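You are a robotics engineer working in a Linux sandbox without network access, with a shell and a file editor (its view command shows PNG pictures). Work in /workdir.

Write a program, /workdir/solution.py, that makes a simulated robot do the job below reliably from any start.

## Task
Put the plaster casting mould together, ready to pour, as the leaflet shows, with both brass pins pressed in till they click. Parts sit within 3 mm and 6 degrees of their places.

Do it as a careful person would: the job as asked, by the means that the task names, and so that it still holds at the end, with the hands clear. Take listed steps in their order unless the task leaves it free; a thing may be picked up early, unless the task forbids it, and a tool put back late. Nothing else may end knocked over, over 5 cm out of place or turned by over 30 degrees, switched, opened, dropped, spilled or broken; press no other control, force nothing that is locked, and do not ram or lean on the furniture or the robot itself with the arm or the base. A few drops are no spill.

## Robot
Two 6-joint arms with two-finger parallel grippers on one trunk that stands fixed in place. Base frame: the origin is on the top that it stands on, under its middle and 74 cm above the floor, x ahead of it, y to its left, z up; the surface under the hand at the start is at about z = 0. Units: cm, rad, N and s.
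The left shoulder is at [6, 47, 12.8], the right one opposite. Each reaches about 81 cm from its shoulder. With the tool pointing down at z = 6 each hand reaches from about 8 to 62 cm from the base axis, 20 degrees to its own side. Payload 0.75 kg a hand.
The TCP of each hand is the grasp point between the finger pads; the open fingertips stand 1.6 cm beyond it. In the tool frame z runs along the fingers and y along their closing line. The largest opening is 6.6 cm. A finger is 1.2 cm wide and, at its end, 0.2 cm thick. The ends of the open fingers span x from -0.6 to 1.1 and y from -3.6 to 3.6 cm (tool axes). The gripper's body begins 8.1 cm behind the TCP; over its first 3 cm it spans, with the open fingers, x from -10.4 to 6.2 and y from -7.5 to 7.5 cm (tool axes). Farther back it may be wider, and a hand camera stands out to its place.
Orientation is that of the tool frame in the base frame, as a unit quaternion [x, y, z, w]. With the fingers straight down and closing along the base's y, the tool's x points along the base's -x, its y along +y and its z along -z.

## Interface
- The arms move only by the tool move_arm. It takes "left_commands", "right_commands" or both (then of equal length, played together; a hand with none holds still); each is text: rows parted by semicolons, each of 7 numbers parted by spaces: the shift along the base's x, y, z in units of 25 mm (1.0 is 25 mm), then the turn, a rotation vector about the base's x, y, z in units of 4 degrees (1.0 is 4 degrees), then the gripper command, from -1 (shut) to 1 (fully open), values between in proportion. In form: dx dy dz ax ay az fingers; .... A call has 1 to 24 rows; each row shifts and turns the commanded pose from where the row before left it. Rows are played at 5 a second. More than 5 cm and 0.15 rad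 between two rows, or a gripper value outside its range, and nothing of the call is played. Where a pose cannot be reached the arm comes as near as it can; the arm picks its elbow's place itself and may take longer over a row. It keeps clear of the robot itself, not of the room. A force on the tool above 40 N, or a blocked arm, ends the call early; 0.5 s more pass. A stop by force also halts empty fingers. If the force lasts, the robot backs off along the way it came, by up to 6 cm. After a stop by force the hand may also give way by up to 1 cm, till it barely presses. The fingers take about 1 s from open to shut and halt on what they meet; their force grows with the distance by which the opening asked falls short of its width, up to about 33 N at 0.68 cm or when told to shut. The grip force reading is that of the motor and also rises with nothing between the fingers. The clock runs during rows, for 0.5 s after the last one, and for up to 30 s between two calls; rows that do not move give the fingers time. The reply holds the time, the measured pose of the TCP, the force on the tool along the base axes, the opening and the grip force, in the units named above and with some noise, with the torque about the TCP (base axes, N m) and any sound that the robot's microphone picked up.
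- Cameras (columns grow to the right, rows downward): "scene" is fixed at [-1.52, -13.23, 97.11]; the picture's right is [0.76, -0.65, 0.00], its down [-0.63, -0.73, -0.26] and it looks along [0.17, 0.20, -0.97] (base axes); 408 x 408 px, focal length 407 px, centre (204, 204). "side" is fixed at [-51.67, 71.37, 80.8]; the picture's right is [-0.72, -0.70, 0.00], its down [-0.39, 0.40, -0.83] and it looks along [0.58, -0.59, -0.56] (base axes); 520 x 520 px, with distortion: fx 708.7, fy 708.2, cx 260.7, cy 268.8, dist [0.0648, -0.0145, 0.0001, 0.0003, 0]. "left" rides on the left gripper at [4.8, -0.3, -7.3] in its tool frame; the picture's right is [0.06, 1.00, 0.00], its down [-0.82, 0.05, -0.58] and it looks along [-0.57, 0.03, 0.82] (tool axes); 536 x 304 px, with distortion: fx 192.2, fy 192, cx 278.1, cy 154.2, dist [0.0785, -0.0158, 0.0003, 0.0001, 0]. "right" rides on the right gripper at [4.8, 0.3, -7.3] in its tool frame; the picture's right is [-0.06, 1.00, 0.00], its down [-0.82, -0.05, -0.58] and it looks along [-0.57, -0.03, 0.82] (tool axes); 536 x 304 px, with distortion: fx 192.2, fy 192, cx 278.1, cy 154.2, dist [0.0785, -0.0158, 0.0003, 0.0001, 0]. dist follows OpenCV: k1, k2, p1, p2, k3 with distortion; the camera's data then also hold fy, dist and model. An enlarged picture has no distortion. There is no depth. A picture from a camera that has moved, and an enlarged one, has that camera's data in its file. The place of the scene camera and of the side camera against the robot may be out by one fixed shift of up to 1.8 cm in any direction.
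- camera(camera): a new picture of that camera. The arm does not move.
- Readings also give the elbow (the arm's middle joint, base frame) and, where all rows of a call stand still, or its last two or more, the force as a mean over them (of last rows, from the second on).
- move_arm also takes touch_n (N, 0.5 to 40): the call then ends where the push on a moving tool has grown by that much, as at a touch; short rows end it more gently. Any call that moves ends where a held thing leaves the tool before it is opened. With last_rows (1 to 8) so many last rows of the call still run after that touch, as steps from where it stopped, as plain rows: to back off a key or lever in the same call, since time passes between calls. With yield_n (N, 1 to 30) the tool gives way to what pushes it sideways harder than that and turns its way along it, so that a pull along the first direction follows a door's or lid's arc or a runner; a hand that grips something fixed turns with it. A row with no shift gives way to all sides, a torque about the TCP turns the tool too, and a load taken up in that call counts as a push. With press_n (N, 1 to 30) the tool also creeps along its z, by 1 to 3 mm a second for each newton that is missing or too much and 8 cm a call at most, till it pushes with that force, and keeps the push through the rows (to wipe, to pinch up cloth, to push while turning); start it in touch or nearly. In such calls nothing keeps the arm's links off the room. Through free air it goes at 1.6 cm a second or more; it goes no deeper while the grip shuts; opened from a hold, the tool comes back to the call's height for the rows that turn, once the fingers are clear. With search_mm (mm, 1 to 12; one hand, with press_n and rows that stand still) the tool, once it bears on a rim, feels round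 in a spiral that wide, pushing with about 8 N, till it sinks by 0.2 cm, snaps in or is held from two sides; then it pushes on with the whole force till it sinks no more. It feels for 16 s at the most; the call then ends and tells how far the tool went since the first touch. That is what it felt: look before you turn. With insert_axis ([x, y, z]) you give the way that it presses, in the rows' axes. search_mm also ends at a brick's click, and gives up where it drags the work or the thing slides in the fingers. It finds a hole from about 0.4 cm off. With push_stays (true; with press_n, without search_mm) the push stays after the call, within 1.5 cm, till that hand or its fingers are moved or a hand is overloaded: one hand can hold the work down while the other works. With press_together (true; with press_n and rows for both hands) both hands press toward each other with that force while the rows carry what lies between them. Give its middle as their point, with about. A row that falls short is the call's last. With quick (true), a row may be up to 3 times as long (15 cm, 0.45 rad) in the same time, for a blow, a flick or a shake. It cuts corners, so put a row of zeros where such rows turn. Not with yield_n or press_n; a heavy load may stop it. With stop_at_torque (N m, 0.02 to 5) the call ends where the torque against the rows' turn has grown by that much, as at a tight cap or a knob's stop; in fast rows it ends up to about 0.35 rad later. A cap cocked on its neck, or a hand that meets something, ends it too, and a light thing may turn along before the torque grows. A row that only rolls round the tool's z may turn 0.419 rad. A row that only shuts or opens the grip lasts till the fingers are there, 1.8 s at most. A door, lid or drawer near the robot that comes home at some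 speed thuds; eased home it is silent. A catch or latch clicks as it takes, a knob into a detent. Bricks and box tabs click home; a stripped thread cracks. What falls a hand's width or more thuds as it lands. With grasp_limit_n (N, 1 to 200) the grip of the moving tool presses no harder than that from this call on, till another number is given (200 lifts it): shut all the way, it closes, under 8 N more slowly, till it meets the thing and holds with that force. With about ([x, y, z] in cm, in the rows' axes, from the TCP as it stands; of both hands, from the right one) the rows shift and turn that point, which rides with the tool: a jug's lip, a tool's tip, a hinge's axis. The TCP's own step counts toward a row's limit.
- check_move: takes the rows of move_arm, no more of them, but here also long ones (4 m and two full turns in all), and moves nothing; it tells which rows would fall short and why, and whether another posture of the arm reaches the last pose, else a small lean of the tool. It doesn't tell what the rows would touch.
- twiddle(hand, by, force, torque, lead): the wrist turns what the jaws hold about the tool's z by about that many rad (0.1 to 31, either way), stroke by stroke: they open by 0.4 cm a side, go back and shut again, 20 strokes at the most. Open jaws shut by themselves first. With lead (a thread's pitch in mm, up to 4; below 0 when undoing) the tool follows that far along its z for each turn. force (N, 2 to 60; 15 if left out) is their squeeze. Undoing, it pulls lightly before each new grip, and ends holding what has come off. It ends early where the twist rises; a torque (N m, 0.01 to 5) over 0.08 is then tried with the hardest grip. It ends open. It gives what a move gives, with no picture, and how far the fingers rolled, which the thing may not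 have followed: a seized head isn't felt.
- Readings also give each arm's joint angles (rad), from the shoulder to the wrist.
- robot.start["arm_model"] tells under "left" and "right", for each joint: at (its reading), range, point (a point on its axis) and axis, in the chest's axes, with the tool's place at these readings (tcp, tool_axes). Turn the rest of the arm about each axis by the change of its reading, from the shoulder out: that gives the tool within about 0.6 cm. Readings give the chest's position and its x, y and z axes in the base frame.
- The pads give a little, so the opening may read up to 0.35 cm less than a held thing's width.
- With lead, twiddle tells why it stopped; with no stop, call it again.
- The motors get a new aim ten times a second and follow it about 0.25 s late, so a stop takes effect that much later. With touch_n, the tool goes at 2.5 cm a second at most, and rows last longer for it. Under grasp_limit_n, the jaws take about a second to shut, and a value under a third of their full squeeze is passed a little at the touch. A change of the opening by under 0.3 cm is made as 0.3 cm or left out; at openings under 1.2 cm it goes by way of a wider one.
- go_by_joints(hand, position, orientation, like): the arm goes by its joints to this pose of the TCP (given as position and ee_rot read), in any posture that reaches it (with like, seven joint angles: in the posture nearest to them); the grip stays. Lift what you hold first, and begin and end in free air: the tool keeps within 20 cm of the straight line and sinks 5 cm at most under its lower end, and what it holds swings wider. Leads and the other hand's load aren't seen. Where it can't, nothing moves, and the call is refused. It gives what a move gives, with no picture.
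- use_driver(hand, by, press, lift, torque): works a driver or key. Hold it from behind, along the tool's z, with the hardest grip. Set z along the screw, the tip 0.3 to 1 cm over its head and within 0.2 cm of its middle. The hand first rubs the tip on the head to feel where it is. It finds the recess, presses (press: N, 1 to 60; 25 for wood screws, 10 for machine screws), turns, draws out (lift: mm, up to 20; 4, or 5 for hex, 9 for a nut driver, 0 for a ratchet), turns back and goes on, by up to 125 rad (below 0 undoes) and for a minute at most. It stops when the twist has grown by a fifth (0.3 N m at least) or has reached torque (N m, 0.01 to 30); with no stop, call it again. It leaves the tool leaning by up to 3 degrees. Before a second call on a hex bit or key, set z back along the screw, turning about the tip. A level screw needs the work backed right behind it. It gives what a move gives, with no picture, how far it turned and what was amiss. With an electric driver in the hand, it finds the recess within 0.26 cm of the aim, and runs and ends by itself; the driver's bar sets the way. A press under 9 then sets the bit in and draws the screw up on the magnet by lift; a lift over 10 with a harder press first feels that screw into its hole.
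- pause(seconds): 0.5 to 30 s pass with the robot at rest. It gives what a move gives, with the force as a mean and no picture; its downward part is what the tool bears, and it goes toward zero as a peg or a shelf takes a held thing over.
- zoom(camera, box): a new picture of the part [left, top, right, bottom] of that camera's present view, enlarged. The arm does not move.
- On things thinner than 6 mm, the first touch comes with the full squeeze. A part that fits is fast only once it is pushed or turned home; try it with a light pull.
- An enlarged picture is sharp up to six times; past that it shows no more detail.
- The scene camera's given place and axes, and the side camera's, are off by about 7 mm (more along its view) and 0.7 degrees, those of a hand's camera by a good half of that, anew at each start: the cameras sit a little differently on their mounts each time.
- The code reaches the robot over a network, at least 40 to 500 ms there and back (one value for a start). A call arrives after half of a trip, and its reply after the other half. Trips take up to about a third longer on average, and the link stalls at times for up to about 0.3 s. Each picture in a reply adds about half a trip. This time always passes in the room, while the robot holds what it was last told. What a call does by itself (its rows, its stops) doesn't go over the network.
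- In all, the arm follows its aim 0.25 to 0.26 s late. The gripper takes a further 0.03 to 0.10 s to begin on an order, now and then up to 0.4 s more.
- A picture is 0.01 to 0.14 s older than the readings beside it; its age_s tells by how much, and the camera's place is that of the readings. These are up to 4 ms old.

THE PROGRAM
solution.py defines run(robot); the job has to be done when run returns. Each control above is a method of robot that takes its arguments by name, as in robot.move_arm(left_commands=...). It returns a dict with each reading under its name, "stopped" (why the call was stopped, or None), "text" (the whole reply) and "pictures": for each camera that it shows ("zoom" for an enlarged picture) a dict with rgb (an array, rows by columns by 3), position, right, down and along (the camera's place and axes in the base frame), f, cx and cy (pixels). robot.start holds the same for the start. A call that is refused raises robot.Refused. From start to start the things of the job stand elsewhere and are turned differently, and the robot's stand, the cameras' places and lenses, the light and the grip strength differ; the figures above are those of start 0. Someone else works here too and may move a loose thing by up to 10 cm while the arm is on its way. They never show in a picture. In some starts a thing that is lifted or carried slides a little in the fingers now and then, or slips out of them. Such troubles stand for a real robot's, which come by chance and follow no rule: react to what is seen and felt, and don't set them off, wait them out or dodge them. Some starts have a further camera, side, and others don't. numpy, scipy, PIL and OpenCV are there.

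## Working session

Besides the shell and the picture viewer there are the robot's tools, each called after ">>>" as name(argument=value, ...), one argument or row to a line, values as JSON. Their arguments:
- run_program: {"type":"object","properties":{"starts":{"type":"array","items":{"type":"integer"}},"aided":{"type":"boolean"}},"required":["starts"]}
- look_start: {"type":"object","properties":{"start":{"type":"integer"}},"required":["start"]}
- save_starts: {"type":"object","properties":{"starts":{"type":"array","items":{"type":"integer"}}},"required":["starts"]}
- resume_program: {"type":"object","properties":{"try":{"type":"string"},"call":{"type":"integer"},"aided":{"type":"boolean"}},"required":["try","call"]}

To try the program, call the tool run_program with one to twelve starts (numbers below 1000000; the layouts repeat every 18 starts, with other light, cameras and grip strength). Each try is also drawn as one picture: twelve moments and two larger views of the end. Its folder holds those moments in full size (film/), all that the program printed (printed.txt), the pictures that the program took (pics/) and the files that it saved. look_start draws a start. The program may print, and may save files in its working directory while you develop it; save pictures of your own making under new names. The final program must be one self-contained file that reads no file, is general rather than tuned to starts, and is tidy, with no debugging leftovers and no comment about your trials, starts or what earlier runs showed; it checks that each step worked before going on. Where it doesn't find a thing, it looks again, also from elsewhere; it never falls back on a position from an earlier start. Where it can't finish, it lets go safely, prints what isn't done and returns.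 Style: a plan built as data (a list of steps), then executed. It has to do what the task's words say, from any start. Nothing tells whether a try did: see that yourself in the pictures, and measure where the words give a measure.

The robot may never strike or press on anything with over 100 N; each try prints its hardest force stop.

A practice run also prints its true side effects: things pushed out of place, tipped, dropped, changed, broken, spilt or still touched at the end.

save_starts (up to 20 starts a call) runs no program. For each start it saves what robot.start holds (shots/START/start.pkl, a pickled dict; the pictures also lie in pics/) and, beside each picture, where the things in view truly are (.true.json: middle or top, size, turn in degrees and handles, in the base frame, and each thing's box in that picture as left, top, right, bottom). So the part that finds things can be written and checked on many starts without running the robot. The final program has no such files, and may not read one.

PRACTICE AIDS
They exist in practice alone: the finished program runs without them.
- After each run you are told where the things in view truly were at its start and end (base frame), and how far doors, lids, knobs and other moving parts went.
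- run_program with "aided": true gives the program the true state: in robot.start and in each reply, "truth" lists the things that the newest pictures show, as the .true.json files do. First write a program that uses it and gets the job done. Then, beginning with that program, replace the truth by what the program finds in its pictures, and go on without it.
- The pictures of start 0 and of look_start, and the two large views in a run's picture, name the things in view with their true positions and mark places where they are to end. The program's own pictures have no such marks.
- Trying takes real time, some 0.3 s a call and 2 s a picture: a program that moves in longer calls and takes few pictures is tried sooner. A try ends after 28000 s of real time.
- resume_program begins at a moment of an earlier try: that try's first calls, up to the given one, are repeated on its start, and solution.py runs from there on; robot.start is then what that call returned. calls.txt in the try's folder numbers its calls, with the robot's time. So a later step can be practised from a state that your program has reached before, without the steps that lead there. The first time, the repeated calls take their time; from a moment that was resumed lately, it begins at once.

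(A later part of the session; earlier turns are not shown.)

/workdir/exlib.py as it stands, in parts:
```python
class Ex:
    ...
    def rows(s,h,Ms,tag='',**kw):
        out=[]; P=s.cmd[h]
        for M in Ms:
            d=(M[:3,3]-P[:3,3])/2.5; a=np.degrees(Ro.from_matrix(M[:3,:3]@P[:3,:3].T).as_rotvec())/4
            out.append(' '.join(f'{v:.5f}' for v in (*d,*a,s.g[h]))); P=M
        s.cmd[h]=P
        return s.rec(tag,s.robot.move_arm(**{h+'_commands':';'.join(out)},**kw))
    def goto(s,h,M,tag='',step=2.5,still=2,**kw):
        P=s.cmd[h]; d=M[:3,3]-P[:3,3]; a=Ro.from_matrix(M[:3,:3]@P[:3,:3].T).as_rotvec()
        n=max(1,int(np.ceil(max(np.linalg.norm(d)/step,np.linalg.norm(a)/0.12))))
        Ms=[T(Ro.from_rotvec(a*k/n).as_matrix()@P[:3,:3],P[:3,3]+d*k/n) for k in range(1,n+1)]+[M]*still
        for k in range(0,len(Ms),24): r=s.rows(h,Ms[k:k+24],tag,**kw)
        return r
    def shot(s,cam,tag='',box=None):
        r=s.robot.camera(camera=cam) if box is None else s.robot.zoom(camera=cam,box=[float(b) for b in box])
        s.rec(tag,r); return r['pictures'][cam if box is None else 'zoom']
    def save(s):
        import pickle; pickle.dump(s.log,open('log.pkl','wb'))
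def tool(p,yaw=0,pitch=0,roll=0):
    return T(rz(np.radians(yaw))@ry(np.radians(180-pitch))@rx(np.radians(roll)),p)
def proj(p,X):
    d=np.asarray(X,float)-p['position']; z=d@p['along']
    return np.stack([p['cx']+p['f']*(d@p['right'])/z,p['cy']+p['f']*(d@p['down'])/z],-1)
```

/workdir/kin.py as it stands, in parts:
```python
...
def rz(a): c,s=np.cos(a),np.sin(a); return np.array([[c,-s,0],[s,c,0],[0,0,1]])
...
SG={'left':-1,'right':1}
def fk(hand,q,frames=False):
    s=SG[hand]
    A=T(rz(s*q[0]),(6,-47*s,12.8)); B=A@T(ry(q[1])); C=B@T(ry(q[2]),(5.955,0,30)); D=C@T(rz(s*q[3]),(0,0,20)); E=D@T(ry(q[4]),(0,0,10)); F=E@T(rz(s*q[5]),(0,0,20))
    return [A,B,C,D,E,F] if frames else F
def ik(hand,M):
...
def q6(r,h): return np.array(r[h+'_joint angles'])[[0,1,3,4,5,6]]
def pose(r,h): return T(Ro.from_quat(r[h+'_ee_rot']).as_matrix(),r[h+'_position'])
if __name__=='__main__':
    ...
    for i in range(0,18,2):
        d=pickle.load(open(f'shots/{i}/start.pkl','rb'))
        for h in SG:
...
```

View /workdir/w/m0.png

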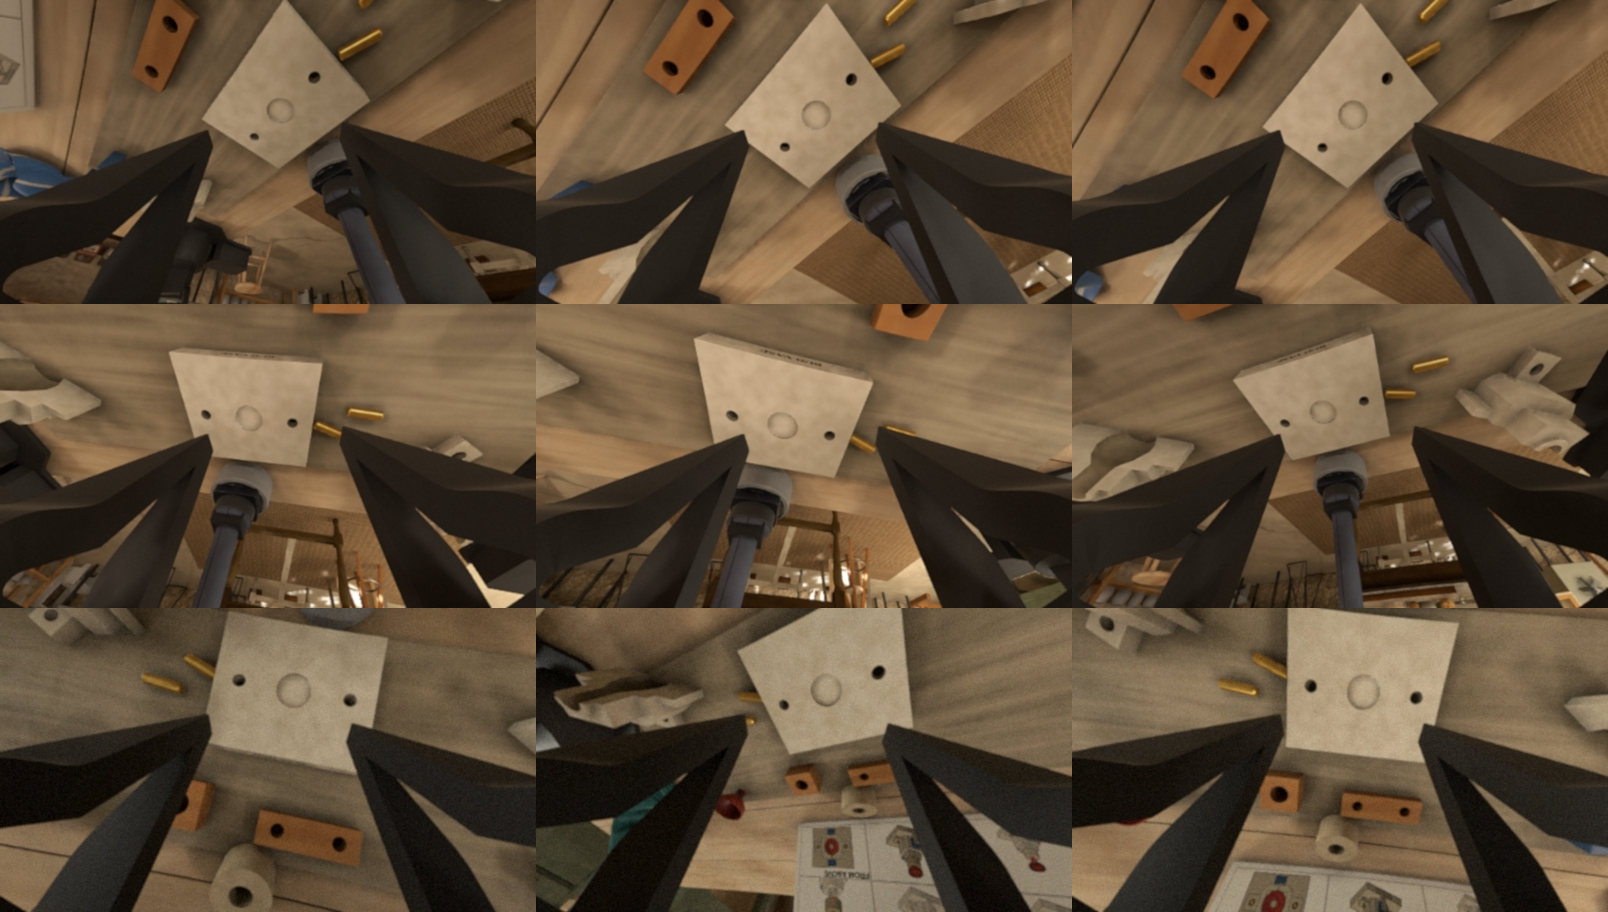

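```bash
cd /workdir; python3 -c "
from kin import *
import pickle,cv2
np.set_printoptions(precision=3,suppress=True,linewidth=200)
L=pickle.load(open('runs/004_start3/log.pkl','rb'))
for i,(tag,cmd,r) in enumerate(L):
    ex=[l for l in r['text'].split('\n') if not l.startswith(('time','left_','right_','chest','left joints','right joints'))]
    if ex and tag!='calpic': print(i,tag,'%.1f'%r['time'],r['stopped'],ex,[k for k in r if not k.startswith(('time','left','right','chest','text','stopped','pictures'))])
for i,(tag,cmd,r) in enumerate(L):
    h='right' if i<122 else 'left'
    if tag=='cal' and (i>120 or i<80): print(i,'%.1f'%r['time'],cmd[h][:3,3].round(2),(pose(r,h)[:3,3]-cmd[h][:3,3]).round(2),q6(r,h),(1000*(q6(r,h)-ik(h,cmd[h]))).round(0))
"|cut -c1-330|head -70
```

```text
77 cal 68.9 None ["right hand out of reach, approached as far as the arm can: row 4 (row 4: the arm would meet the robot's body; short by 0.8 cm and 0.052 rad)"] []
79 cal 69.7 None ["right hand out of reach, approached as far as the arm can: row 1 (row 1: the arm would meet the robot's body; short by 0.2 cm and 0.087 rad)"] []
91 cal 82.9 None ["right hand out of reach, approached as far as the arm can: row 12 (row 12: the arm would meet the robot's body; short by 0.2 cm and 0.105 rad)"] []
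105 cal 104.1 None ["right hand out of reach, approached as far as the arm can: row 19 (row 19: the arm would meet the robot's body; short by 0.1 cm and 0.052 rad)"] []
117 cal 123.6 None ["right hand out of reach, approached as far as the arm can: row 4 (row 4: the arm would meet the robot's body; short by 0.5 cm and 0.122 rad)"] []
122 cal 133.2 None ["left hand out of reach, approached as far as the arm can: row 9 (row 9: the arm would meet the robot's body; short by 0.4 cm and 0.122 rad)"] []
141 cal 165.3 None ["left hand out of reach, approached as far as the arm can: row 15 (row 15: the arm would meet the robot's body; short by 0.3 cm and 0.087 rad)"] []
143 cal 166.4 None ["left hand out of reach, approached as far as the arm can: row 2 (row 2: the arm would meet the robot's body; short by 0.4 cm and 0.105 rad)"] []
145 cal 167.8 None ['left hand out of reach, approached as far as the arm can: row 4 (row 4: the arm is stretched; short by 0.7 cm and 0.087 rad)'] []
149 cal 171.7 None ['left hand out of reach, approached as far as the arm can: row 3 (row 3: the arm is stretched; short by 0.3 cm and 0.052 rad)'] []
153 cal 177.9 None ["left hand out of reach, approached as far as the arm can: row 12 (row 12: the arm would meet the robot's body; short by 0.5 cm and 0.105 rad)"] []
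75 67.4 [17.51 -7.33 19.1 ] [ 0.73  0.23 -0.19] [ 1.21   0.112  1.573  0.136  1.33  -1.187] [-26.  42. -48.  24.  51. -29.]
77 68.9 [15.78  0.53 17.9 ] [ 1.5  -2.64  0.41] [ 1.337  0.508  1.002 -0.028  1.806 -1.136] [ -73. -236.  382.   88. -253.    8.]
79 69.7 [13.6  -2.49 17.51] [3.69 0.37 0.84] [ 1.337  0.508  1.    -0.03   1.808 -1.11 ] [  -58.   157.  -267.   -46.   248. -2254.]
122 133.2 [14.87  1.73 16.47] [ 0.49  0.7  -0.47] [ 1.337  0.208  1.545  0.068  1.189 -0.604] [-53.  -1.  17. 100.  11.  58.]
124 138.0 [22.78 -1.85 14.25] [ 0.25  0.26 -0.29] [0.998 0.799 0.789 0.674 1.84  1.23 ] [  -3.  -81.  142.  -41. -106.   92.]
126 140.7 [14.14  0.83 19.66] [ 0.72  0.04 -1.03] [1.333 0.278 1.353 0.117 1.36  0.915] [-18. -28.  82.  10. -98. 125.]
128 142.9 [18.92 -2.54 17.72] [ 0.36  0.35 -0.54] [1.173 0.658 0.817 0.36  1.782 1.295] [   1.  -73.  140.  -37. -110.  108.]
130 144.9 [19.68  3.4  14.24] [ 0.27  0.17 -0.97] [0.984 0.239 1.745 0.784 1.086 0.997] [  7. -18.  50.  -8. -78. 149.]
132 150.4 [16.52  0.67 18.07] [ 0.71  0.11 -1.09] [ 1.29   0.37   1.26   0.099  1.452 -1.065] [-47.  58. -53.  75.  70.  99.]
133 151.1 [16.52  0.67 18.07] [ 0.71  0.12 -1.09] [ 1.292  0.37   1.262  0.099  1.452 -1.065] [-45.  58. -51.  75.  70.  99.]
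135 153.4 [20.3  -1.02 15.57] [ 0.26  0.36 -0.43] [ 1.114  0.653  0.915  0.417  1.763 -0.735] [-32.  21.  -1.  66.  26. 112.]
137 157.2 [17.57  4.32 18.22] [ 0.68  0.24 -0.76] [1.086 0.117 1.7   0.525 1.115 0.735] [-18. -19.  64.  27. -78. 104.]
139 161.7 [18.88 -0.82 17.19] [ 0.54  0.46 -0.49] [ 1.189  0.564  0.976  0.264  1.707 -0.908] [-41.  34. -27.  69.  53. 131.]
141 165.3 [14.46 -3.8  19.31] [ 1.55  0.97 -0.88] [1.335 0.597 0.84  0.096 1.742 0.871] [ -36. -203.  396.   -3. -286. -362.]
143 166.4 [14.54  0.9  18.15] [ 1.58 -3.68 -0.53] [1.335 0.597 0.867 0.089 1.721 0.789] [ -54.  281. -434.   93.  293.  893.]
145 167.8 [15.71 -2.81 17.83] [ 0.43 -1.67  0.35] [1.323 0.932 0.234 0.164 2.112 1.1  ] [ -18.  197. -385.   63.  169.  686.]
147 170.4 [16.03 -1.93 17.99] [ 1.02 -1.71 -0.69] [1.325 0.815 0.489 0.091 1.99  0.204] [ -36.  201. -335.   71.  189.  665.]
149 171.7 [16.61 -2.56 17.92] [ 0.12 -1.18  0.25] [1.316 0.929 0.241 0.143 2.14  0.415] [ -11.  185. -359.   53.  179.  592.]
151 174.7 [20.38 -1.39 17.73] [ 0.26 -1.19 -0.53] [ 1.183  0.777  0.586  0.278  1.932 -0.82 ] [  -8.  165. -267.   43.  175.  612.]
153 177.9 [14.36 -0.77 16.7 ] [ 1.76 -1.24 -0.48] [1.333 0.492 1.091 0.084 1.529 0.463] [-66.  58. -73.  88.  10. 270.]
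155 179.3 [15.77 -0.08 17.43] [ 1.54 -1.39 -0.45] [1.262 0.48  1.094 0.201 1.545 0.417] [-56.  68. -85.  84.  23. 293.]
157 181.2 [14.4   1.62 17.52] [ 1.71 -1.2  -0.29] [1.321 0.319 1.333 0.087 1.356 0.047] [ -76.   75. -101.  108.   58.  253.]
159 183.2 [17.06 -1.41 16.31] [ 1.2  -1.17  0.35] [ 1.262  0.679  0.764  0.178  1.812 -0.506] [ -45.  147. -256.   80.  186.  323.]
161 188.0 [19.3   3.37 16.59] [ 1.4  -1.36 -0.2 ] [1.007 0.262 1.576 0.679 1.187 1.162] [-15.  25. -17.  32. -57. 319.]
163 190.0 [21.27 -2.69 16.5 ] [ 1.79 -1.14  0.35] [1.061 0.909 0.419 0.571 1.969 1.742] [ -18.   39. -101.   -7.  -21.  357.]
```

```bash
cd /workdir; cat > ex2.py <<'EOF'
def run(robot):
    e=Ex(robot); f=open('out.txt','w')
    e.goto('left',tool((30,40,25),0),'park')
    h='right'
    def chk(qs):
        P=e.cmd[h]; out=[]
        for q in qs:
            M=fk(h,q); d=(M[:3,3]-P[:3,3])/2.5; a=np.degrees(Ro.from_matrix(M[:3,:3]@P[:3,:3].T).as_rotvec())/4
            out.append(' '.join(f'{v:.5f}' for v in (*d,*a,1))); P=M
        return robot.check_move(right_commands=';'.join(out))['text']
    for r,z in ((15,12),(22,12),(22,25),(30,12),(38,12),(45,8),(45,20),(55,10),(25,45)):
        for yaw in (0,90):
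            qs=[]
            for az in np.r_[0.9,np.arange(1.25,2.3,0.05)]:
                qs.append(ik(h,tool((6+r*np.cos(az),-47+r*np.sin(az),z),np.degrees(az)-yaw)))
            print(r,z,yaw,qs[0].round(2),chk(qs)[:420],file=f)
    qs=[ik(h,tool((6+30*np.cos(az),-47+30*np.sin(az),25),np.degrees(az))) for az in np.arange(0.5,-2.9,-0.15)]
    print('out',chk(qs)[:420],file=f)
    f.close()
EOF
cat > mk.sh <<'EOF'
(sed '/^if __name__/,$d' kin.py; cat exlib.py $1) > solution.py
EOF
sh mk.sh ex2.py
```

```text
(no output)
```

>>> run_program(
  starts=[3],
)

```text
start 3: the program ran to its end; ended at 4 s after 20 calls; force stops 0; side effects: none; picture: runs/005_start3/film.png
truly, at the start (base frame, cm): mould foot middle [15.0, -2.5, 2.6], turned -90.0 degrees; mould half middle [10.1, -27.1, 6.3], turned -30.0 degrees; seam clamp middle [30.0, 33.5, 2.0], turned -68.0 degrees; mould half middle [14.8, 26.3, 6.3], turned 145.0 degrees; seam clamp middle [28.2, 24.8, 3.2], turned -82.0 degrees; plaster collar middle [33.5, -3.5, 2.4], turned 82.0 degrees; slip funnel middle [29.0, -26.1, 3.6], turned -161.0 degrees; locating pin middle [13.4, -12.6, 1.8], turned 161.0 degrees; locating pin middle [16.0, -16.4, 1.8], turned 175.0 degrees; mould leaflet middle [49.6, 2.7, 13.3], turned -89.0 degrees; mould ware board middle [19.0, -2.5, 1.9], turned -90.0 degrees; blue towel middle [37.7, 44.1, 1.9], its own corners [[43.4, 52.3, 0.1], [48.4, 37.6, 0.2], [38.8, 36.6, 2.9], [26.3, 48.1, 0.1]], 25% lying open; teal t-shirt middle [31.8, -51.5, 3.5], its own corners (two of the hem, then the upper outer ends) [[23.8, -50.9, 0.2], [31.7, -48.9, 0.1], [33.6, -61.3, 0.1], [25.8, -44.1, 0.3]], the middle of its top edge [41.1, -56.7, 0.2], 18%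 lying open
truly, at the end (base frame, cm): mould foot middle [15.0, -2.5, 2.6], turned -90.0 degrees; mould half middle [10.1, -27.1, 6.3], turned -30.0 degrees; seam clamp middle [30.0, 33.5, 2.0], turned -68.0 degrees; mould half middle [14.8, 26.3, 6.3], turned 145.0 degrees; seam clamp middle [28.2, 24.8, 3.2], turned -82.0 degrees; plaster collar middle [33.5, -3.5, 2.4], turned 82.0 degrees; slip funnel middle [29.0, -26.1, 3.6], turned -161.0 degrees; locating pin middle [13.4, -12.6, 1.8], turned 161.0 degrees; locating pin middle [16.0, -16.4, 1.8], turned 175.0 degrees; blue towel middle [37.7, 44.1, 1.9], its own corners [[43.4, 52.3, 0.1], [48.4, 37.6, 0.2], [38.8, 36.6, 2.9], [26.3, 48.1, 0.1]], 25% lying open; mould leaflet middle [49.6, 2.7, 13.3], turned -89.0 degrees; mould ware board middle [19.0, -2.5, 1.9], turned -90.0 degrees; teal t-shirt middle [31.8, -51.5, 3.5], its own corners (two of the hem, then the upper outer ends) [[23.8, -50.9, 0.2], [31.7, -48.9, 0.1], [33.6, -61.3, 0.1], [25.8, -44.1, 0.3]], the middle of its top edge [41.1, -56.7, 0.2], 18% lying open
```

```bash
cd /workdir; cat $(ls -d runs/* | tail -1)/out.txt; ls runs/004_start3/film
```

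```text
15 12 0 [ 0.9  -0.67  2.51 -0.    1.3   0.  ] right hand would fall short: row 5, 6, 7, 8, 9, 10, 11, 12, 13, 14, 15, 16, 17, 18, 19, 20, 21, 22 (row 5: the arm would meet the robot's body; short by 0.6 cm and 0.035 rad; no clear posture reaches the last pose from here)
15 12 90 [ 0.9  -0.67  2.51 -0.    1.3   1.57] right hand would fall short: row 4, 5, 6, 7, 8, 9, 10, 11, 12, 13, 14, 15, 16, 17, 18, 19, 20, 21, 22 (row 4: the arm would meet the robot's body; short by 0.5 cm and 0.035 rad; no clear posture reaches the last pose from here)
22 12 0 [ 0.9  -0.39  2.33 -0.    1.2   0.  ] right hand would fall short: row 5, 6, 7, 8, 9, 10, 11, 12, 13, 14, 15, 16, 17, 18, 19, 20, 21, 22 (row 5: the arm would meet the robot's body; short by 1.0 cm and 0.052 rad; no clear posture reaches the last pose from here)
22 12 90 [ 0.9  -0.39  2.33 -0.    1.2   1.57] right hand would fall short: row 4, 5, 6, 7, 8, 9, 10, 11, 12, 13, 14, 15, 16, 17, 18, 19, 20, 21, 22 (row 4: the arm would meet the robot's body; short by 0.5 cm and 0.017 rad; no clear posture reaches the last pose from here)
22 25 0 [ 0.9  -0.46  1.94 -0.    1.66 -0.  ] right hand would fall short: row 5, 6, 7, 8, 9, 10, 11, 12, 13, 14, 15, 16, 17, 18, 19, 20, 21, 22 (row 5: the arm would meet the robot's body; short by 1.0 cm and 0.052 rad; no clear posture reaches the last pose from here)
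22 25 90 [ 0.9  -0.46  1.94 -0.    1.66  1.57] right hand would fall short: row 4, 5, 6, 7, 8, 9, 10, 11, 12, 13, 14, 15, 16, 17, 18, 19, 20, 21, 22 (row 4: the arm would meet the robot's body; short by 0.5 cm and 0.017 rad; no clear posture reaches the last pose from here)
30 12 0 [ 0.9  -0.12  2.08 -0.    1.18  0.  ] right hand would fall short: row 5, 6, 7, 8, 9, 10, 11, 12, 13, 14, 15, 16, 17, 18, 19, 20, 21, 22 (row 5: the arm would meet the robot's body; short by 1.4 cm and 0.052 rad; no clear posture reaches the last pose from here)
30 12 90 [ 0.9  -0.12  2.08 -0.    1.18  1.57] right hand would fall short: row 4, 5, 6, 7, 8, 9, 10, 11, 12, 13, 14, 15, 16, 17, 18, 19, 20, 21, 22 (row 4: the arm would meet the robot's body; short by 0.6 cm and 0.017 rad; no clear posture reaches the last pose from here)
38 12 0 [ 0.9   0.13  1.78 -0.    1.24  0.  ] right hand would fall short: row 5, 6, 7, 8, 9, 10, 11, 12, 13, 14, 15, 16, 17, 18, 19, 20, 21, 22 (row 5: the arm would meet the robot's body; short by 1.9 cm and 0.052 rad; no clear posture reaches the last pose from here)
38 12 90 [ 0.9   0.13  1.78 -0.    1.24  1.57] right hand would fall short: row 4, 5, 6, 7, 8, 9, 10, 11, 12, 13, 14, 15, 16, 17, 18, 19, 20, 21, 22 (row 4: the arm would meet the robot's body; short by 0.7 cm and 0.017 rad; no clear posture reaches the last pose from here)
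45 8 0 [ 0.9   0.39  1.54 -0.    1.22 -0.  ] right hand would fall short: row 5, 6, 7, 8, 9, 10, 11, 12, 13, 14, 15, 16, 17, 18, 19, 20, 21, 22 (row 5: the arm would meet the robot's body; short by 2.4 cm and 0.052 rad; no clear posture reaches the last pose from here)
45 8 90 [ 0.9   0.39  1.54 -0.    1.22  1.57] right hand would fall short: row 4, 5, 6, 7, 8, 9, 10, 11, 12, 13, 14, 15, 16, 17, 18, 19, 20, 21, 22 (row 4: the arm would meet the robot's body; short by 0.7 cm and 0.017 rad; no clear posture reaches the last pose from here)
45 20 0 [ 0.9   0.32  1.24 -0.    1.59 -0.  ] right hand would fall short: row 5, 6, 7, 8, 9, 10, 11, 12, 13, 14, 15, 16, 17, 18, 19, 20, 21, 22 (row 5: the arm would meet the robot's body; short by 2.4 cm and 0.052 rad; no clear posture reaches the last pose from here)
45 20 90 [ 0.9   0.32  1.24 -0.    1.59  1.57] right hand would fall short: row 4, 5, 6, 7, 8, 9, 10, 11, 12, 13, 14, 15, 16, 17, 18, 19, 20, 21, 22 (row 4: the arm would meet the robot's body; short by 0.7 cm and 0.017 rad; no clear posture reaches the last pose from here)
55 10 0 [ 0.9   0.76  0.82 -0.    1.56  0.  ] right hand would fall short: row 5, 6, 7, 8, 9, 10, 11, 12, 13, 14, 15, 16, 17, 18, 19, 20, 21, 22 (row 5: the arm would meet the robot's body; short by 2.9 cm and 0.052 rad; no clear posture reaches the last pose from here)
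55 10 90 [ 0.9   0.76  0.82 -0.    1.56  1.57] right hand would fall short: row 4, 5, 6, 7, 8, 9, 10, 11, 12, 13, 14, 15, 16, 17, 18, 19, 20, 21, 22 (row 4: the arm would meet the robot's body; short by 0.8 cm and 0.017 rad; no clear posture reaches the last pose from here)
25 45 0 [ 0.9  -0.05  0.8  -0.    2.39  0.  ] right hand would fall short: row 1, 2, 3, 4, 5, 6, 7, 8, 9, 10, 11, 12, 13, 14, 15, 16, 17, 18, 19, 20, 21, 22 (row 1: joint 5 at its end (1 is at the shoulder); short by 6.1 cm and 0.192 rad; no clear posture reaches the last pose from here)
25 45 90 [ 0.9  -0.05  0.8  -0.    2.39  1.57] right hand would fall short: row 1, 2, 3, 4, 5, 6, 7, 8, 9, 10, 11, 12, 13, 14, 15, 16, 17, 18, 19, 20, 21, 22 (row 1: joint 5 at its end (1 is at the shoulder); short by 6.1 cm and 0.14 rad; no clear posture reaches the last pose from here)
out right hand would fall short: row 12, 13, 14, 15, 16, 17, 18, 19, 20, 21, 22, 23 (row 12: the arm would meet the robot's body; short by 0.6 cm and 0.017 rad; no clear posture reaches the last pose from here)
00_0s.png
01_16s.png
02_26s.png
03_42s.png
04_53s.png
05_74s.png
06_86s.png
07_107s.png
08_122s.png
09_150s.png
10_170s.png
11_194s.png
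```

View /workdir/runs/004_start3/film.png

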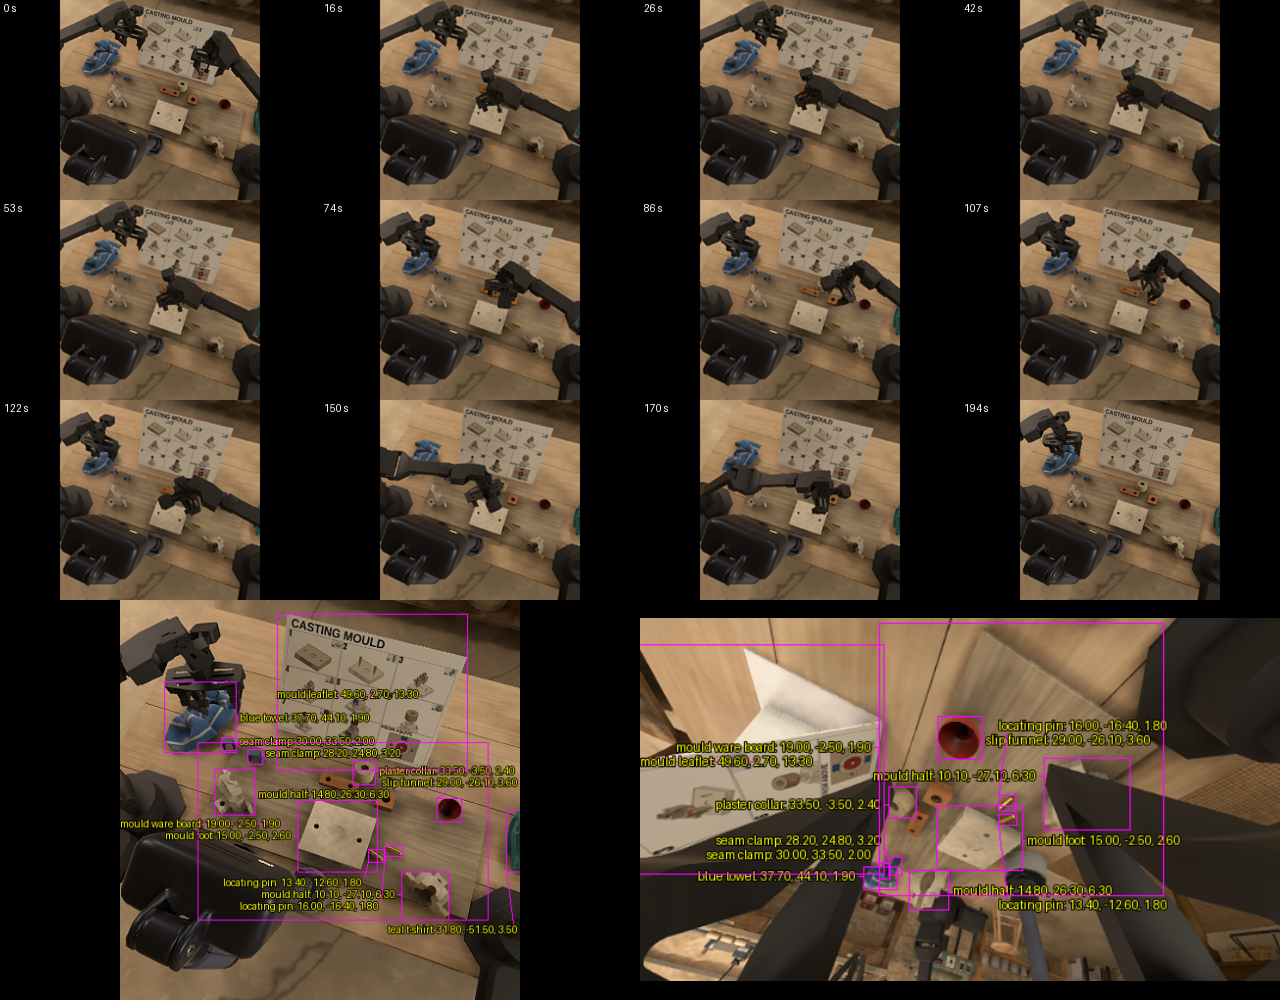

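```bash
cd /workdir
cat > ex3.py <<'EOF'
def run(robot):
    e=Ex(robot)
    try:
        for h in SG:
            M=e.cmd[h].copy(); M[2,3]=31; e.goto(h,M,'up',still=0)
            q0=ik(h,M); q1=np.array([-0.45,0.0,1.45,0,1.69,-0.45])
            n=int(np.abs(q1-q0).max()/0.08)+1
            e.rows(h,[fk(h,q0+(q1-q0)*k/n) for k in range(1,n+1)],'park')
        p=e.shot('scene','scene'); things=e.r['truth']
        if isinstance(things,dict): things=things['things']
        b=[t for t in things if t['name']=='mould ware board'][0]
        R=rz(np.radians(b['yaw']))
        X=np.array([[x,y,z] for x in(-44,44) for y in(-22,21) for z in (0,6)])@R.T+[*b['centre'][:2],0]
        uv=proj(p,X); lo=np.maximum(uv.min(0),0); hi=np.minimum(uv.max(0),408)
        dist=np.linalg.norm(p['position']-b['centre']); side=int(408*0.1*p['f']/dist)
        n=np.ceil((hi-lo)/side).astype(int)
        for y in np.linspace(lo[1],hi[1]-side,n[1]):
            for x in np.linspace(lo[0],hi[0]-side,n[0]):
                x,y=max(int(x),0),max(int(y),0); e.shot('scene','tile',[x,y,x+side,y+side])
        for cam in ('scene','side'):
            if cam not in robot.start['pictures']: continue
            if cam=='side': p=e.shot('side','side')
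            W=p['rgb'].shape[1]
            for t in things:
                if t['name'] in ('mould foot','mould half','seam clamp','plaster collar','slip funnel','locating pin'):
                    u=proj(p,t['centre']); d=np.linalg.norm(p['position']-t['centre'])
                    s=max(W/6,(np.linalg.norm(t['size'])+3)*p['f']/d)/2
                    if u.min()<0 or u.max()>W: continue
                    u=np.clip(u,s,W-s)
                    e.shot(cam,(cam,t),[u[0]-s,u[1]-s,u[0]+s,u[1]+s])
    finally: e.save()
EOF
sh mk.sh ex3.py
```

```text
(no output)
```

>>> run_program(
  starts=[18,19,24,25,28,17],
  aided=true,
)

```text
start 18: the program crashed; ended at 7 s after 3 calls; force stops 0; side effects: none; picture: runs/006_start18/film.png
truly, at the start (base frame, cm): mould foot middle [15.0, -2.5, 2.6], turned -90.0 degrees; mould half middle [2.0, -26.5, 5.7], turned 174.0 degrees; seam clamp middle [24.5, 30.1, 3.2], turned 95.0 degrees; mould half middle [8.8, 26.5, 6.3], turned 166.0 degrees; seam clamp middle [29.7, 31.4, 3.2], turned -23.0 degrees; plaster collar middle [31.4, -20.7, 2.8], turned 38.0 degrees; slip funnel middle [33.7, -13.1, 1.8], turned 148.0 degrees; locating pin middle [20.8, -15.6, 1.8], turned 113.0 degrees; locating pin middle [25.1, -14.4, 1.8], turned -145.0 degrees; mould ware board middle [19.0, -2.5, 1.9], turned -90.0 degrees; mould leaflet middle [49.2, 3.8, 13.3], turned -85.0 degrees; blue towel middle [37.7, 44.1, 1.9], its own corners [[43.4, 52.3, 0.1], [48.4, 37.6, 0.2], [38.8, 36.6, 2.9], [26.3, 48.1, 0.1]], 25% lying open
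truly, at the end (base frame, cm): mould foot middle [15.0, -2.5, 2.6], turned -90.0 degrees; mould half middle [2.0, -26.5, 5.7], turned 174.0 degrees; seam clamp middle [24.5, 30.1, 3.2], turned 95.0 degrees; mould half middle [8.8, 26.5, 6.3], turned 166.0 degrees; seam clamp middle [29.7, 31.4, 3.2], turned -23.0 degrees; plaster collar middle [31.4, -20.7, 2.8], turned 38.0 degrees; slip funnel middle [33.7, -13.1, 1.8], turned 148.0 degrees; locating pin middle [20.8, -15.6, 1.8], turned 113.0 degrees; locating pin middle [25.1, -14.4, 1.8], turned -145.0 degrees; mould ware board middle [19.0, -2.5, 1.9], turned -90.0 degrees; mould leaflet middle [49.2, 3.8, 13.3], turned -85.0 degrees; blue towel middle [37.7, 44.1, 1.9], its own corners [[43.4, 52.3, 0.1], [48.4, 37.6, 0.2], [38.8, 36.6, 2.9], [26.3, 48.1, 0.1]], 25% lying open
Traceback (most recent call last):
  File "solution.py", line 58, in run
    n=int(np.abs(q1-q0).max()/0.08)+1
                 ~~^~~
TypeError: unsupported operand type(s) for -: 'float' and 'NoneType'

start 19: the program crashed; ended at 10 s after 5 calls; force stops 0; side effects: none; picture: runs/006_start19/film.png
truly, at the start (base frame, cm): mould foot middle [15.0, -2.5, 2.6], turned -90.0 degrees; mould half middle [3.3, -26.1, 5.8], turned -134.0 degrees; seam clamp middle [2.9, 24.1, 1.6], turned 26.0 degrees; mould half middle [5.5, 15.9, 6.3], turned -65.0 degrees; seam clamp middle [24.2, 21.6, 3.2], turned -9.0 degrees; plaster collar middle [26.1, -18.8, 2.8], turned -171.0 degrees; slip funnel middle [29.2, -26.2, 3.6], turned -174.0 degrees; locating pin middle [24.8, 3.2, 1.8], turned -95.0 degrees; locating pin middle [31.3, -18.2, 1.8], turned 111.0 degrees; mould leaflet middle [45.2, -7.2, 13.3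], turned -91.0 degrees; mould ware board middle [19.0, -2.5, 1.9], turned -90.0 degrees; blue towel middle [37.7, 44.1, 1.9], its own corners [[43.4, 52.3, 0.1], [48.4, 37.6, 0.2], [38.8, 36.6, 2.9], [26.3, 48.1, 0.1]], 25% lying open; teal t-shirt middle [31.8, -51.5, 3.5], its own corners (two of the hem, then the upper outer ends) [[23.8, -50.9, 0.2], [31.7, -48.9, 0.1], [33.6, -61.3, 0.1], [25.8, -44.2, 0.3]], the middle of its top edge [41.1, -56.7, 0.2], 18% lying open
truly, at the end (base frame, cm): mould foot middle [15.0, -2.5, 2.6], turned -90.0 degrees; mould half middle [3.3, -26.1, 5.8], turned -134.0 degrees; seam clamp middle [2.9, 24.1, 1.6], turned 26.0 degrees; mould half middle [5.5, 15.9, 6.3], turned -65.0 degrees; seam clamp middle [24.2, 21.6, 3.2], turned -9.0 degrees; plaster collar middle [26.1, -18.8, 2.8], turned -171.0 degrees; slip funnel middle [29.2, -26.2, 3.6], turned -174.0 degrees; locating pin middle [24.8, 3.2, 1.8], turned -95.0 degrees; locating pin middle [31.3, -18.2, 1.8], turned 111.0 degrees; teal t-shirt middle [31.8, -51.5, 3.5], its own corners (two of the hem, then the upper outer ends) [[23.8, -50.9, 0.2], [31.7, -48.9, 0.1], [33.6, -61.3, 0.1], [25.8, -44.2, 0.3]], the middle of its top edge [41.1, -56.7, 0.2], 18% lying open; blue towel middle [37.7, 44.1, 1.9], its own corners [[43.4, 52.3, 0.1], [48.4, 37.6, 0.2], [38.8, 36.6, 2.9], [26.3, 48.1, 0.1]], 25% lying open; folded teal t-shirt middle [15.5, -76.8, 3.1], turned -89.0 degrees; folded teal t-shirt middle [16.3, -76.3, 1.0], turned -91.0 degrees
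Traceback (most recent call last):
  File "solution.py", line 62, in run
    b=[t for t in things if t['name']=='mould ware board'][0]
      ~~~~~~~~~~~~~~~~~~~~~~~~~~~~~~~~~~~~~~~~~~~~~~~~~~~~^^^
IndexError: list index out of range

start 24: the program crashed; ended at 8 s after 5 calls; force stops 0; side effects: none; picture: runs/006_start24/film.png
truly, at the start (base frame, cm): mould foot middle [55.5, -7.8, 2.6], turned 90.0 degrees; mould half middle [61.3, 8.2, 6.3], turned -128.0 degrees; seam clamp middle [41.6, -26.2, 3.2], turned -166.0 degrees; mould half middle [61.0, -32.7, 6.3], turned -152.0 degrees; seam clamp middle [39.9, -47.0, 0.9], turned -25.0 degrees; plaster collar middle [46.2, 10.2, 2.8], turned 0.0 degrees; slip funnel middle [39.3, -14.1, 3.6], turned 19.0 degrees; locating pin middle [35.4, -14.0, 0.6], turned 63.0 degrees; locating pin middle [43.9, 16.3, 1.8], turned 39.0 degrees; folded teal t-shirt middle [54.6, 66.8, 3.1], turned 91.0 degrees; folded teal t-shirt middle [53.7, 66.3, 1.0], turned 89.0 degrees; teal t-shirt middle [38.2, 41.5, 3.5], its own corners (two of the hem, then the upper outer ends) [[46.2, 40.9, 0.2], [38.3, 38.9, 0.1], [36.4, 51.3, 0.1], [44.2, 34.1, 0.3]], the middle of its top edge [28.9, 46.7, 0.2], 18% lying open; mould leaflet middle [22.6, -2.5, 13.3], turned 91.0 degrees; blue towel middle [32.3, -54.2, 1.9], its own corners [[26.6, -62.3, 0.1], [21.6, -47.6, 0.2], [31.1, -46.7, 2.8], [43.7, -58.5, 0.1]], 26% lying open; mould ware board middle [51.5, -7.8, 1.9], turned 90.0 degrees
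truly, at the end (base frame, cm): mould foot middle [55.5, -7.8, 2.6], turned 90.0 degrees; mould half middle [61.3, 8.2, 6.3], turned -128.0 degrees; seam clamp middle [41.6, -26.2, 3.2], turned -166.0 degrees; mould half middle [61.0, -32.7, 6.3], turned -152.0 degrees; seam clamp middle [39.9, -47.0, 0.9], turned -25.0 degrees; plaster collar middle [46.2, 10.2, 2.8], turned 0.0 degrees; slip funnel middle [39.3, -14.1, 3.6], turned 19.0 degrees; locating pin middle [35.4, -14.0, 0.6], turned 63.0 degrees; locating pin middle [43.9, 16.3, 1.8], turned 39.0 degrees; blue towel middle [32.3, -54.2, 1.9], its own corners [[26.6, -62.3, 0.1], [21.6, -47.6, 0.2], [31.1, -46.7, 2.8], [43.7, -58.5, 0.1]], 26% lying open; folded teal t-shirt middle [54.6, 66.8, 3.1], turned 91.0 degrees; folded teal t-shirt middle [53.7, 66.3, 1.0], turned 89.0 degrees; teal t-shirt middle [38.2, 41.5, 3.5], its own corners (two of the hem, then the upper outer ends) [[46.2, 40.9, 0.2], [38.3, 38.9, 0.1], [36.4, 51.3, 0.1], [44.2, 34.1, 0.3]], the middle of its top edge [28.9, 46.7, 0.2], 18% lying open
Traceback (most recent call last):
  File "solution.py", line 62, in run
    b=[t for t in things if t['name']=='mould ware board'][0]
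      ~~~~~~~~~~~~~~~~~~~~~~~~~~~~~~~~~~~~~~~~~~~~~~~~~~~~^^^
IndexError: list index out of range

start 25: the program crashed; ended at 1 s after 1 calls; force stops 0; side effects: none; picture: runs/006_start25/film.png
truly, at the start (base frame, cm): mould foot middle [55.8, -6.4, 2.6], turned 89.0 degrees; mould half middle [69.2, 11.7, 5.6], turned -59.0 degrees; seam clamp middle [52.8, -22.8, 3.2], turned -52.0 degrees; mould half middle [63.7, -30.4, 6.3], turned -88.0 degrees; seam clamp middle [39.7, -44.5, 1.6], turned -84.0 degrees; plaster collar middle [52.8, 7.6, 2.8], turned 3.0 degrees; slip funnel middle [41.4, 9.0, 3.6], turned -98.0 degrees; locating pin middle [46.7, -11.7, 1.8], turned -23.0 degrees; locating pin middle [42.2, -13.2, 3.4], turned 89.0 degrees; mould leaflet middle [24.5, -1.0, 13.3], turned 83.0 degrees; mould ware board middle [51.8, -6.3, 1.9], turned 89.0 degrees; blue towel middle [32.2, -54.1, 1.9], its own corners [[26.6, -62.3, 0.1], [21.6, -47.6, 0.2], [31.2, -46.6, 2.9], [43.7, -58.1, 0.1]], 25% lying open
truly, at the end (base frame, cm): mould foot middle [55.8, -6.4, 2.6], turned 89.0 degrees; mould half middle [69.2, 11.7, 5.6], turned -59.0 degrees; seam clamp middle [52.8, -22.8, 3.2], turned -52.0 degrees; mould half middle [63.7, -30.4, 6.3], turned -88.0 degrees; seam clamp middle [39.7, -44.5, 1.6], turned -84.0 degrees; plaster collar middle [52.8, 7.6, 2.8], turned 3.0 degrees; slip funnel middle [41.4, 9.0, 3.6], turned -98.0 degrees; locating pin middle [46.7, -11.7, 1.8], turned -23.0 degrees; locating pin middle [42.2, -13.2, 3.4], turned 89.0 degrees; mould leaflet middle [24.5, -1.0, 13.3], turned 83.0 degrees; mould ware board middle [51.8, -6.3, 1.9], turned 89.0 degrees; blue towel middle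 [32.2, -54.1, 1.9], its own corners [[26.6, -62.3, 0.1], [21.6, -47.6, 0.2], [31.2, -46.6, 2.9], [43.7, -58.1, 0.1]], 25% lying open
Traceback (most recent call last):
  File "solution.py", line 58, in run
    n=int(np.abs(q1-q0).max()/0.08)+1
                 ~~^~~
TypeError: unsupported operand type(s) for -: 'float' and 'NoneType'

start 28: the program crashed; ended at 11 s after 5 calls; force stops 0; side effects: none; picture: runs/006_start28/film.png
truly, at the start (base frame, cm): mould foot middle [15.0, -2.5, 2.6], turned -90.0 degrees; mould half middle [2.3, -20.9, 5.7], turned 118.0 degrees; seam clamp middle [3.5, 26.7, 1.5], turned -120.0 degrees; mould half middle [16.3, 14.4, 6.3], turned 32.0 degrees; seam clamp middle [29.8, 27.5, 3.2], turned 121.0 degrees; plaster collar middle [31.5, -25.6, 2.8], turned -161.0 degrees; slip funnel middle [18.7, -24.6, 3.6], turned 27.0 degrees; locating pin middle [31.6, -18.2, 1.8], turned 119.0 degrees; locating pin middle [31.4, -12.5, 1.8], turned -141.0 degrees; mould leaflet middle [46.3, 6.6, 13.3], turned -90.0 degrees; mould ware board middle [19.0, -2.5, 1.9], turned -90.0 degrees; blue towel middle [37.7, 44.1, 1.9], its own corners [[43.4, 52.3, 0.1], [48.4, 37.6, 0.2], [38.8, 36.6, 2.9], [26.3, 48.1, 0.1]], 25% lying open; teal t-shirt middle [31.8, -51.5, 3.5], its own corners (two of the hem, then the upper outer ends) [[23.8, -50.9, 0.2], [31.7, -48.9, 0.1], [33.6, -61.3, 0.1], [25.8, -44.1, 0.3]], the middle of its top edge [41.1, -56.7, 0.2], 18% lying open
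truly, at the end (base frame, cm): mould foot middle [15.0, -2.5, 2.6], turned -90.0 degrees; mould half middle [2.3, -20.9, 5.7], turned 118.0 degrees; seam clamp middle [3.5, 26.7, 1.5], turned -120.0 degrees; mould half middle [16.3, 14.4, 6.3], turned 32.0 degrees; seam clamp middle [29.8, 27.5, 3.2], turned 121.0 degrees; plaster collar middle [31.5, -25.6, 2.8], turned -161.0 degrees; slip funnel middle [18.7, -24.6, 3.6], turned 27.0 degrees; locating pin middle [31.6, -18.2, 1.8], turned 119.0 degrees; locating pin middle [31.4, -12.5, 1.8], turned -141.0 degrees; teal t-shirt middle [31.8, -51.5, 3.5], its own corners (two of the hem, then the upper outer ends) [[23.8, -50.9, 0.2], [31.7, -48.9, 0.1], [33.6, -61.3, 0.1], [25.8, -44.1, 0.3]], the middle of its top edge [41.1, -56.7, 0.2], 18% lying open; blue towel middle [37.7, 44.1, 1.9], its own corners [[43.4, 52.3, 0.1], [48.4, 37.6, 0.2], [38.8, 36.6, 2.9], [26.3, 48.1, 0.1]], 25% lying open; folded teal t-shirt middle [15.5, -76.8, 3.1], turned -89.0 degrees; folded teal t-shirt middle [16.4, -76.3, 1.0], turned -91.0 degrees
Traceback (most recent call last):
  File "solution.py", line 62, in run
    b=[t for t in things if t['name']=='mould ware board'][0]
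      ~~~~~~~~~~~~~~~~~~~~~~~~~~~~~~~~~~~~~~~~~~~~~~~~~~~~^^^
IndexError: list index out of range

start 17: the program crashed; ended at 7 s after 3 calls; force stops 0; side effects: none; picture: runs/006_start17/film.png
truly, at the start (base frame, cm): mould foot middle [15.0, -2.5, 2.6], turned -90.0 degrees; mould half middle [18.0, -25.6, 6.3], turned -82.0 degrees; seam clamp middle [27.9, 35.2, 1.6], turned 82.0 degrees; mould half middle [2.3, 23.5, 5.7], turned 126.0 degrees; seam clamp middle [20.1, 13.0, 3.2], turned -130.0 degrees; plaster collar middle [31.8, -24.6, 2.8], turned 105.0 degrees; slip funnel middle [33.0, -7.1, 2.5], turned 93.0 degrees; locating pin middle [32.5, -15.2, 1.6], turned 24.0 degrees; locating pin middle [20.5, -18.8, 1.8], turned -176.0 degrees; mould leaflet middle [49.4, 2.9, 13.3], turned -91.0 degrees; mould ware board middle [19.0, -2.5, 1.9], turned -90.0 degrees; blue towel middle [37.7, 44.1, 1.9], its own corners [[43.4, 52.3, 0.1], [48.4, 37.6, 0.2], [38.8, 36.6, 2.9], [26.3, 48.1, 0.1]], 25% lying open
truly, at the end (base frame, cm): mould foot middle [15.0, -2.5, 2.6], turned -90.0 degrees; mould half middle [18.0, -25.6, 6.3], turned -82.0 degrees; seam clamp middle [27.9, 35.2, 1.6], turned 82.0 degrees; mould half middle [2.3, 23.5, 5.7], turned 126.0 degrees; seam clamp middle [20.1, 13.0, 3.2], turned -130.0 degrees; plaster collar middle [31.8, -24.6, 2.8], turned 105.0 degrees; slip funnel middle [33.0, -7.1, 2.5], turned 93.0 degrees; locating pin middle [32.5, -15.2, 1.6], turned 24.0 degrees; locating pin middle [20.5, -18.8, 1.8], turned -176.0 degrees; mould leaflet middle [49.4, 2.9, 13.3], turned -91.0 degrees; blue towel middle [37.7, 44.1, 1.9], its own corners [[43.4, 52.3, 0.1], [48.4,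 37.6, 0.2], [38.8, 36.6, 2.9], [26.3, 48.1, 0.1]], 25% lying open; mould ware board middle [19.0, -2.5, 1.9], turned -90.0 degrees
Traceback (most recent call last):
  File "solution.py", line 58, in run
    n=int(np.abs(q1-q0).max()/0.08)+1
                 ~~^~~
TypeError: unsupported operand type(s) for -: 'float' and 'NoneType'
```

```bash
cd /workdir; ls runs
```

```text
002_start7
004_start3
005_start3
006_start17
006_start18
006_start19
006_start24
006_start25
006_start28
```

```bash
cd /workdir; python3 - <<'EOF'
import pickle
L=pickle.load(open('runs/006_start19/log.pkl','rb'))
print(str(L[-1][2]['truth'])[:400])
s=open('ex3.py').read()
s=s.replace("M=e.cmd[h].copy(); M[2,3]=31; e.goto(h,M,'up',still=0)\n            q0=ik(h,M)","q0=ik(h,e.cmd[h])")
s=s.replace("things=e.r['truth']\n        if isinstance(things,dict): things=things['things']","things=robot.start['truth']")
open('ex3.py','w').write(s)
from kin import *
np.set_printoptions(precision=2,suppress=True,linewidth=200)
for i in (18,25,17,19,43,100):
    d=pickle.load(open(f'shots/{i}/start.pkl','rb')); print(i,[(d[h+'_position'],q6(d,h)) for h in SG])
EOF
sh mk.sh ex3.py
```

```text
[{'name': 'mould foot', 'centre': [15.0, -2.5, 2.6], 'size': [15.6, 13.2, 2.8], 'yaw': -90.0, 'tilt': 0, 'foot_top_z': [1.2, 4.0]}, {'name': 'mould half', 'centre': [3.3, -26.1, 5.8], 'size': [7.0, 12.3, 10.2], 'yaw': -134.0, 'tilt': 15, 'foot_top_z': [-0.9, 12.5]}, {'name': 'seam clamp', 'centre': [2.9, 24.1, 1.6], 'size': [3.1, 1.8, 4.0], 'yaw': 26.0, 'tilt': 90, 'foot_top_z': [0.0, 3.1]}, {'nam
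18 [([28.93, 20.51, 31.29], array([0.85, 0.02, 1.26, 0.  , 1.88, 0.85])), ([28.66, -2.84, 22.74], array([ 1.1 ,  0.57,  0.74, -0.  ,  1.86,  1.09]))]
25 [([28.73, 1.27, 22.72], array([1.11, 0.67, 0.56, 0.  , 1.94, 1.1 ])), ([27.35, -22.52, 33.06], array([ 0.85, -0.04,  1.28,  0.  ,  1.93,  0.85]))]
17 [([31.33, 16.25, 22.94], array([0.88, 0.15, 1.38, 0.  , 1.64, 0.87])), ([33.99, -8.96, 22.83], array([0.94, 0.44, 0.95, 0.  , 1.77, 0.93]))]
19 [([32.68, 13.49, 26.39], array([0.9 , 0.28, 1.08, 0.  , 1.8 , 0.89])), ([32.35, -13.93, 22.94], array([0.9 , 0.24, 1.26, 0.  , 1.67, 0.89]))]
43 [([38.4, 63.63, 26.29], array([-0.47,  0.04,  1.41, -0.  ,  1.72, -0.47])), ([28.75, -20.67, 30.44], array([0.86, 0.01, 1.31, 0.  , 1.85, 0.85]))]
100 [([31.73, 15.47, 22.96], array([0.89, 0.18, 1.34, 0.  , 1.65, 0.88])), ([33.81, -9.66, 22.84], array([0.93, 0.41, 1.  , 0.  , 1.76, 0.92]))]
```

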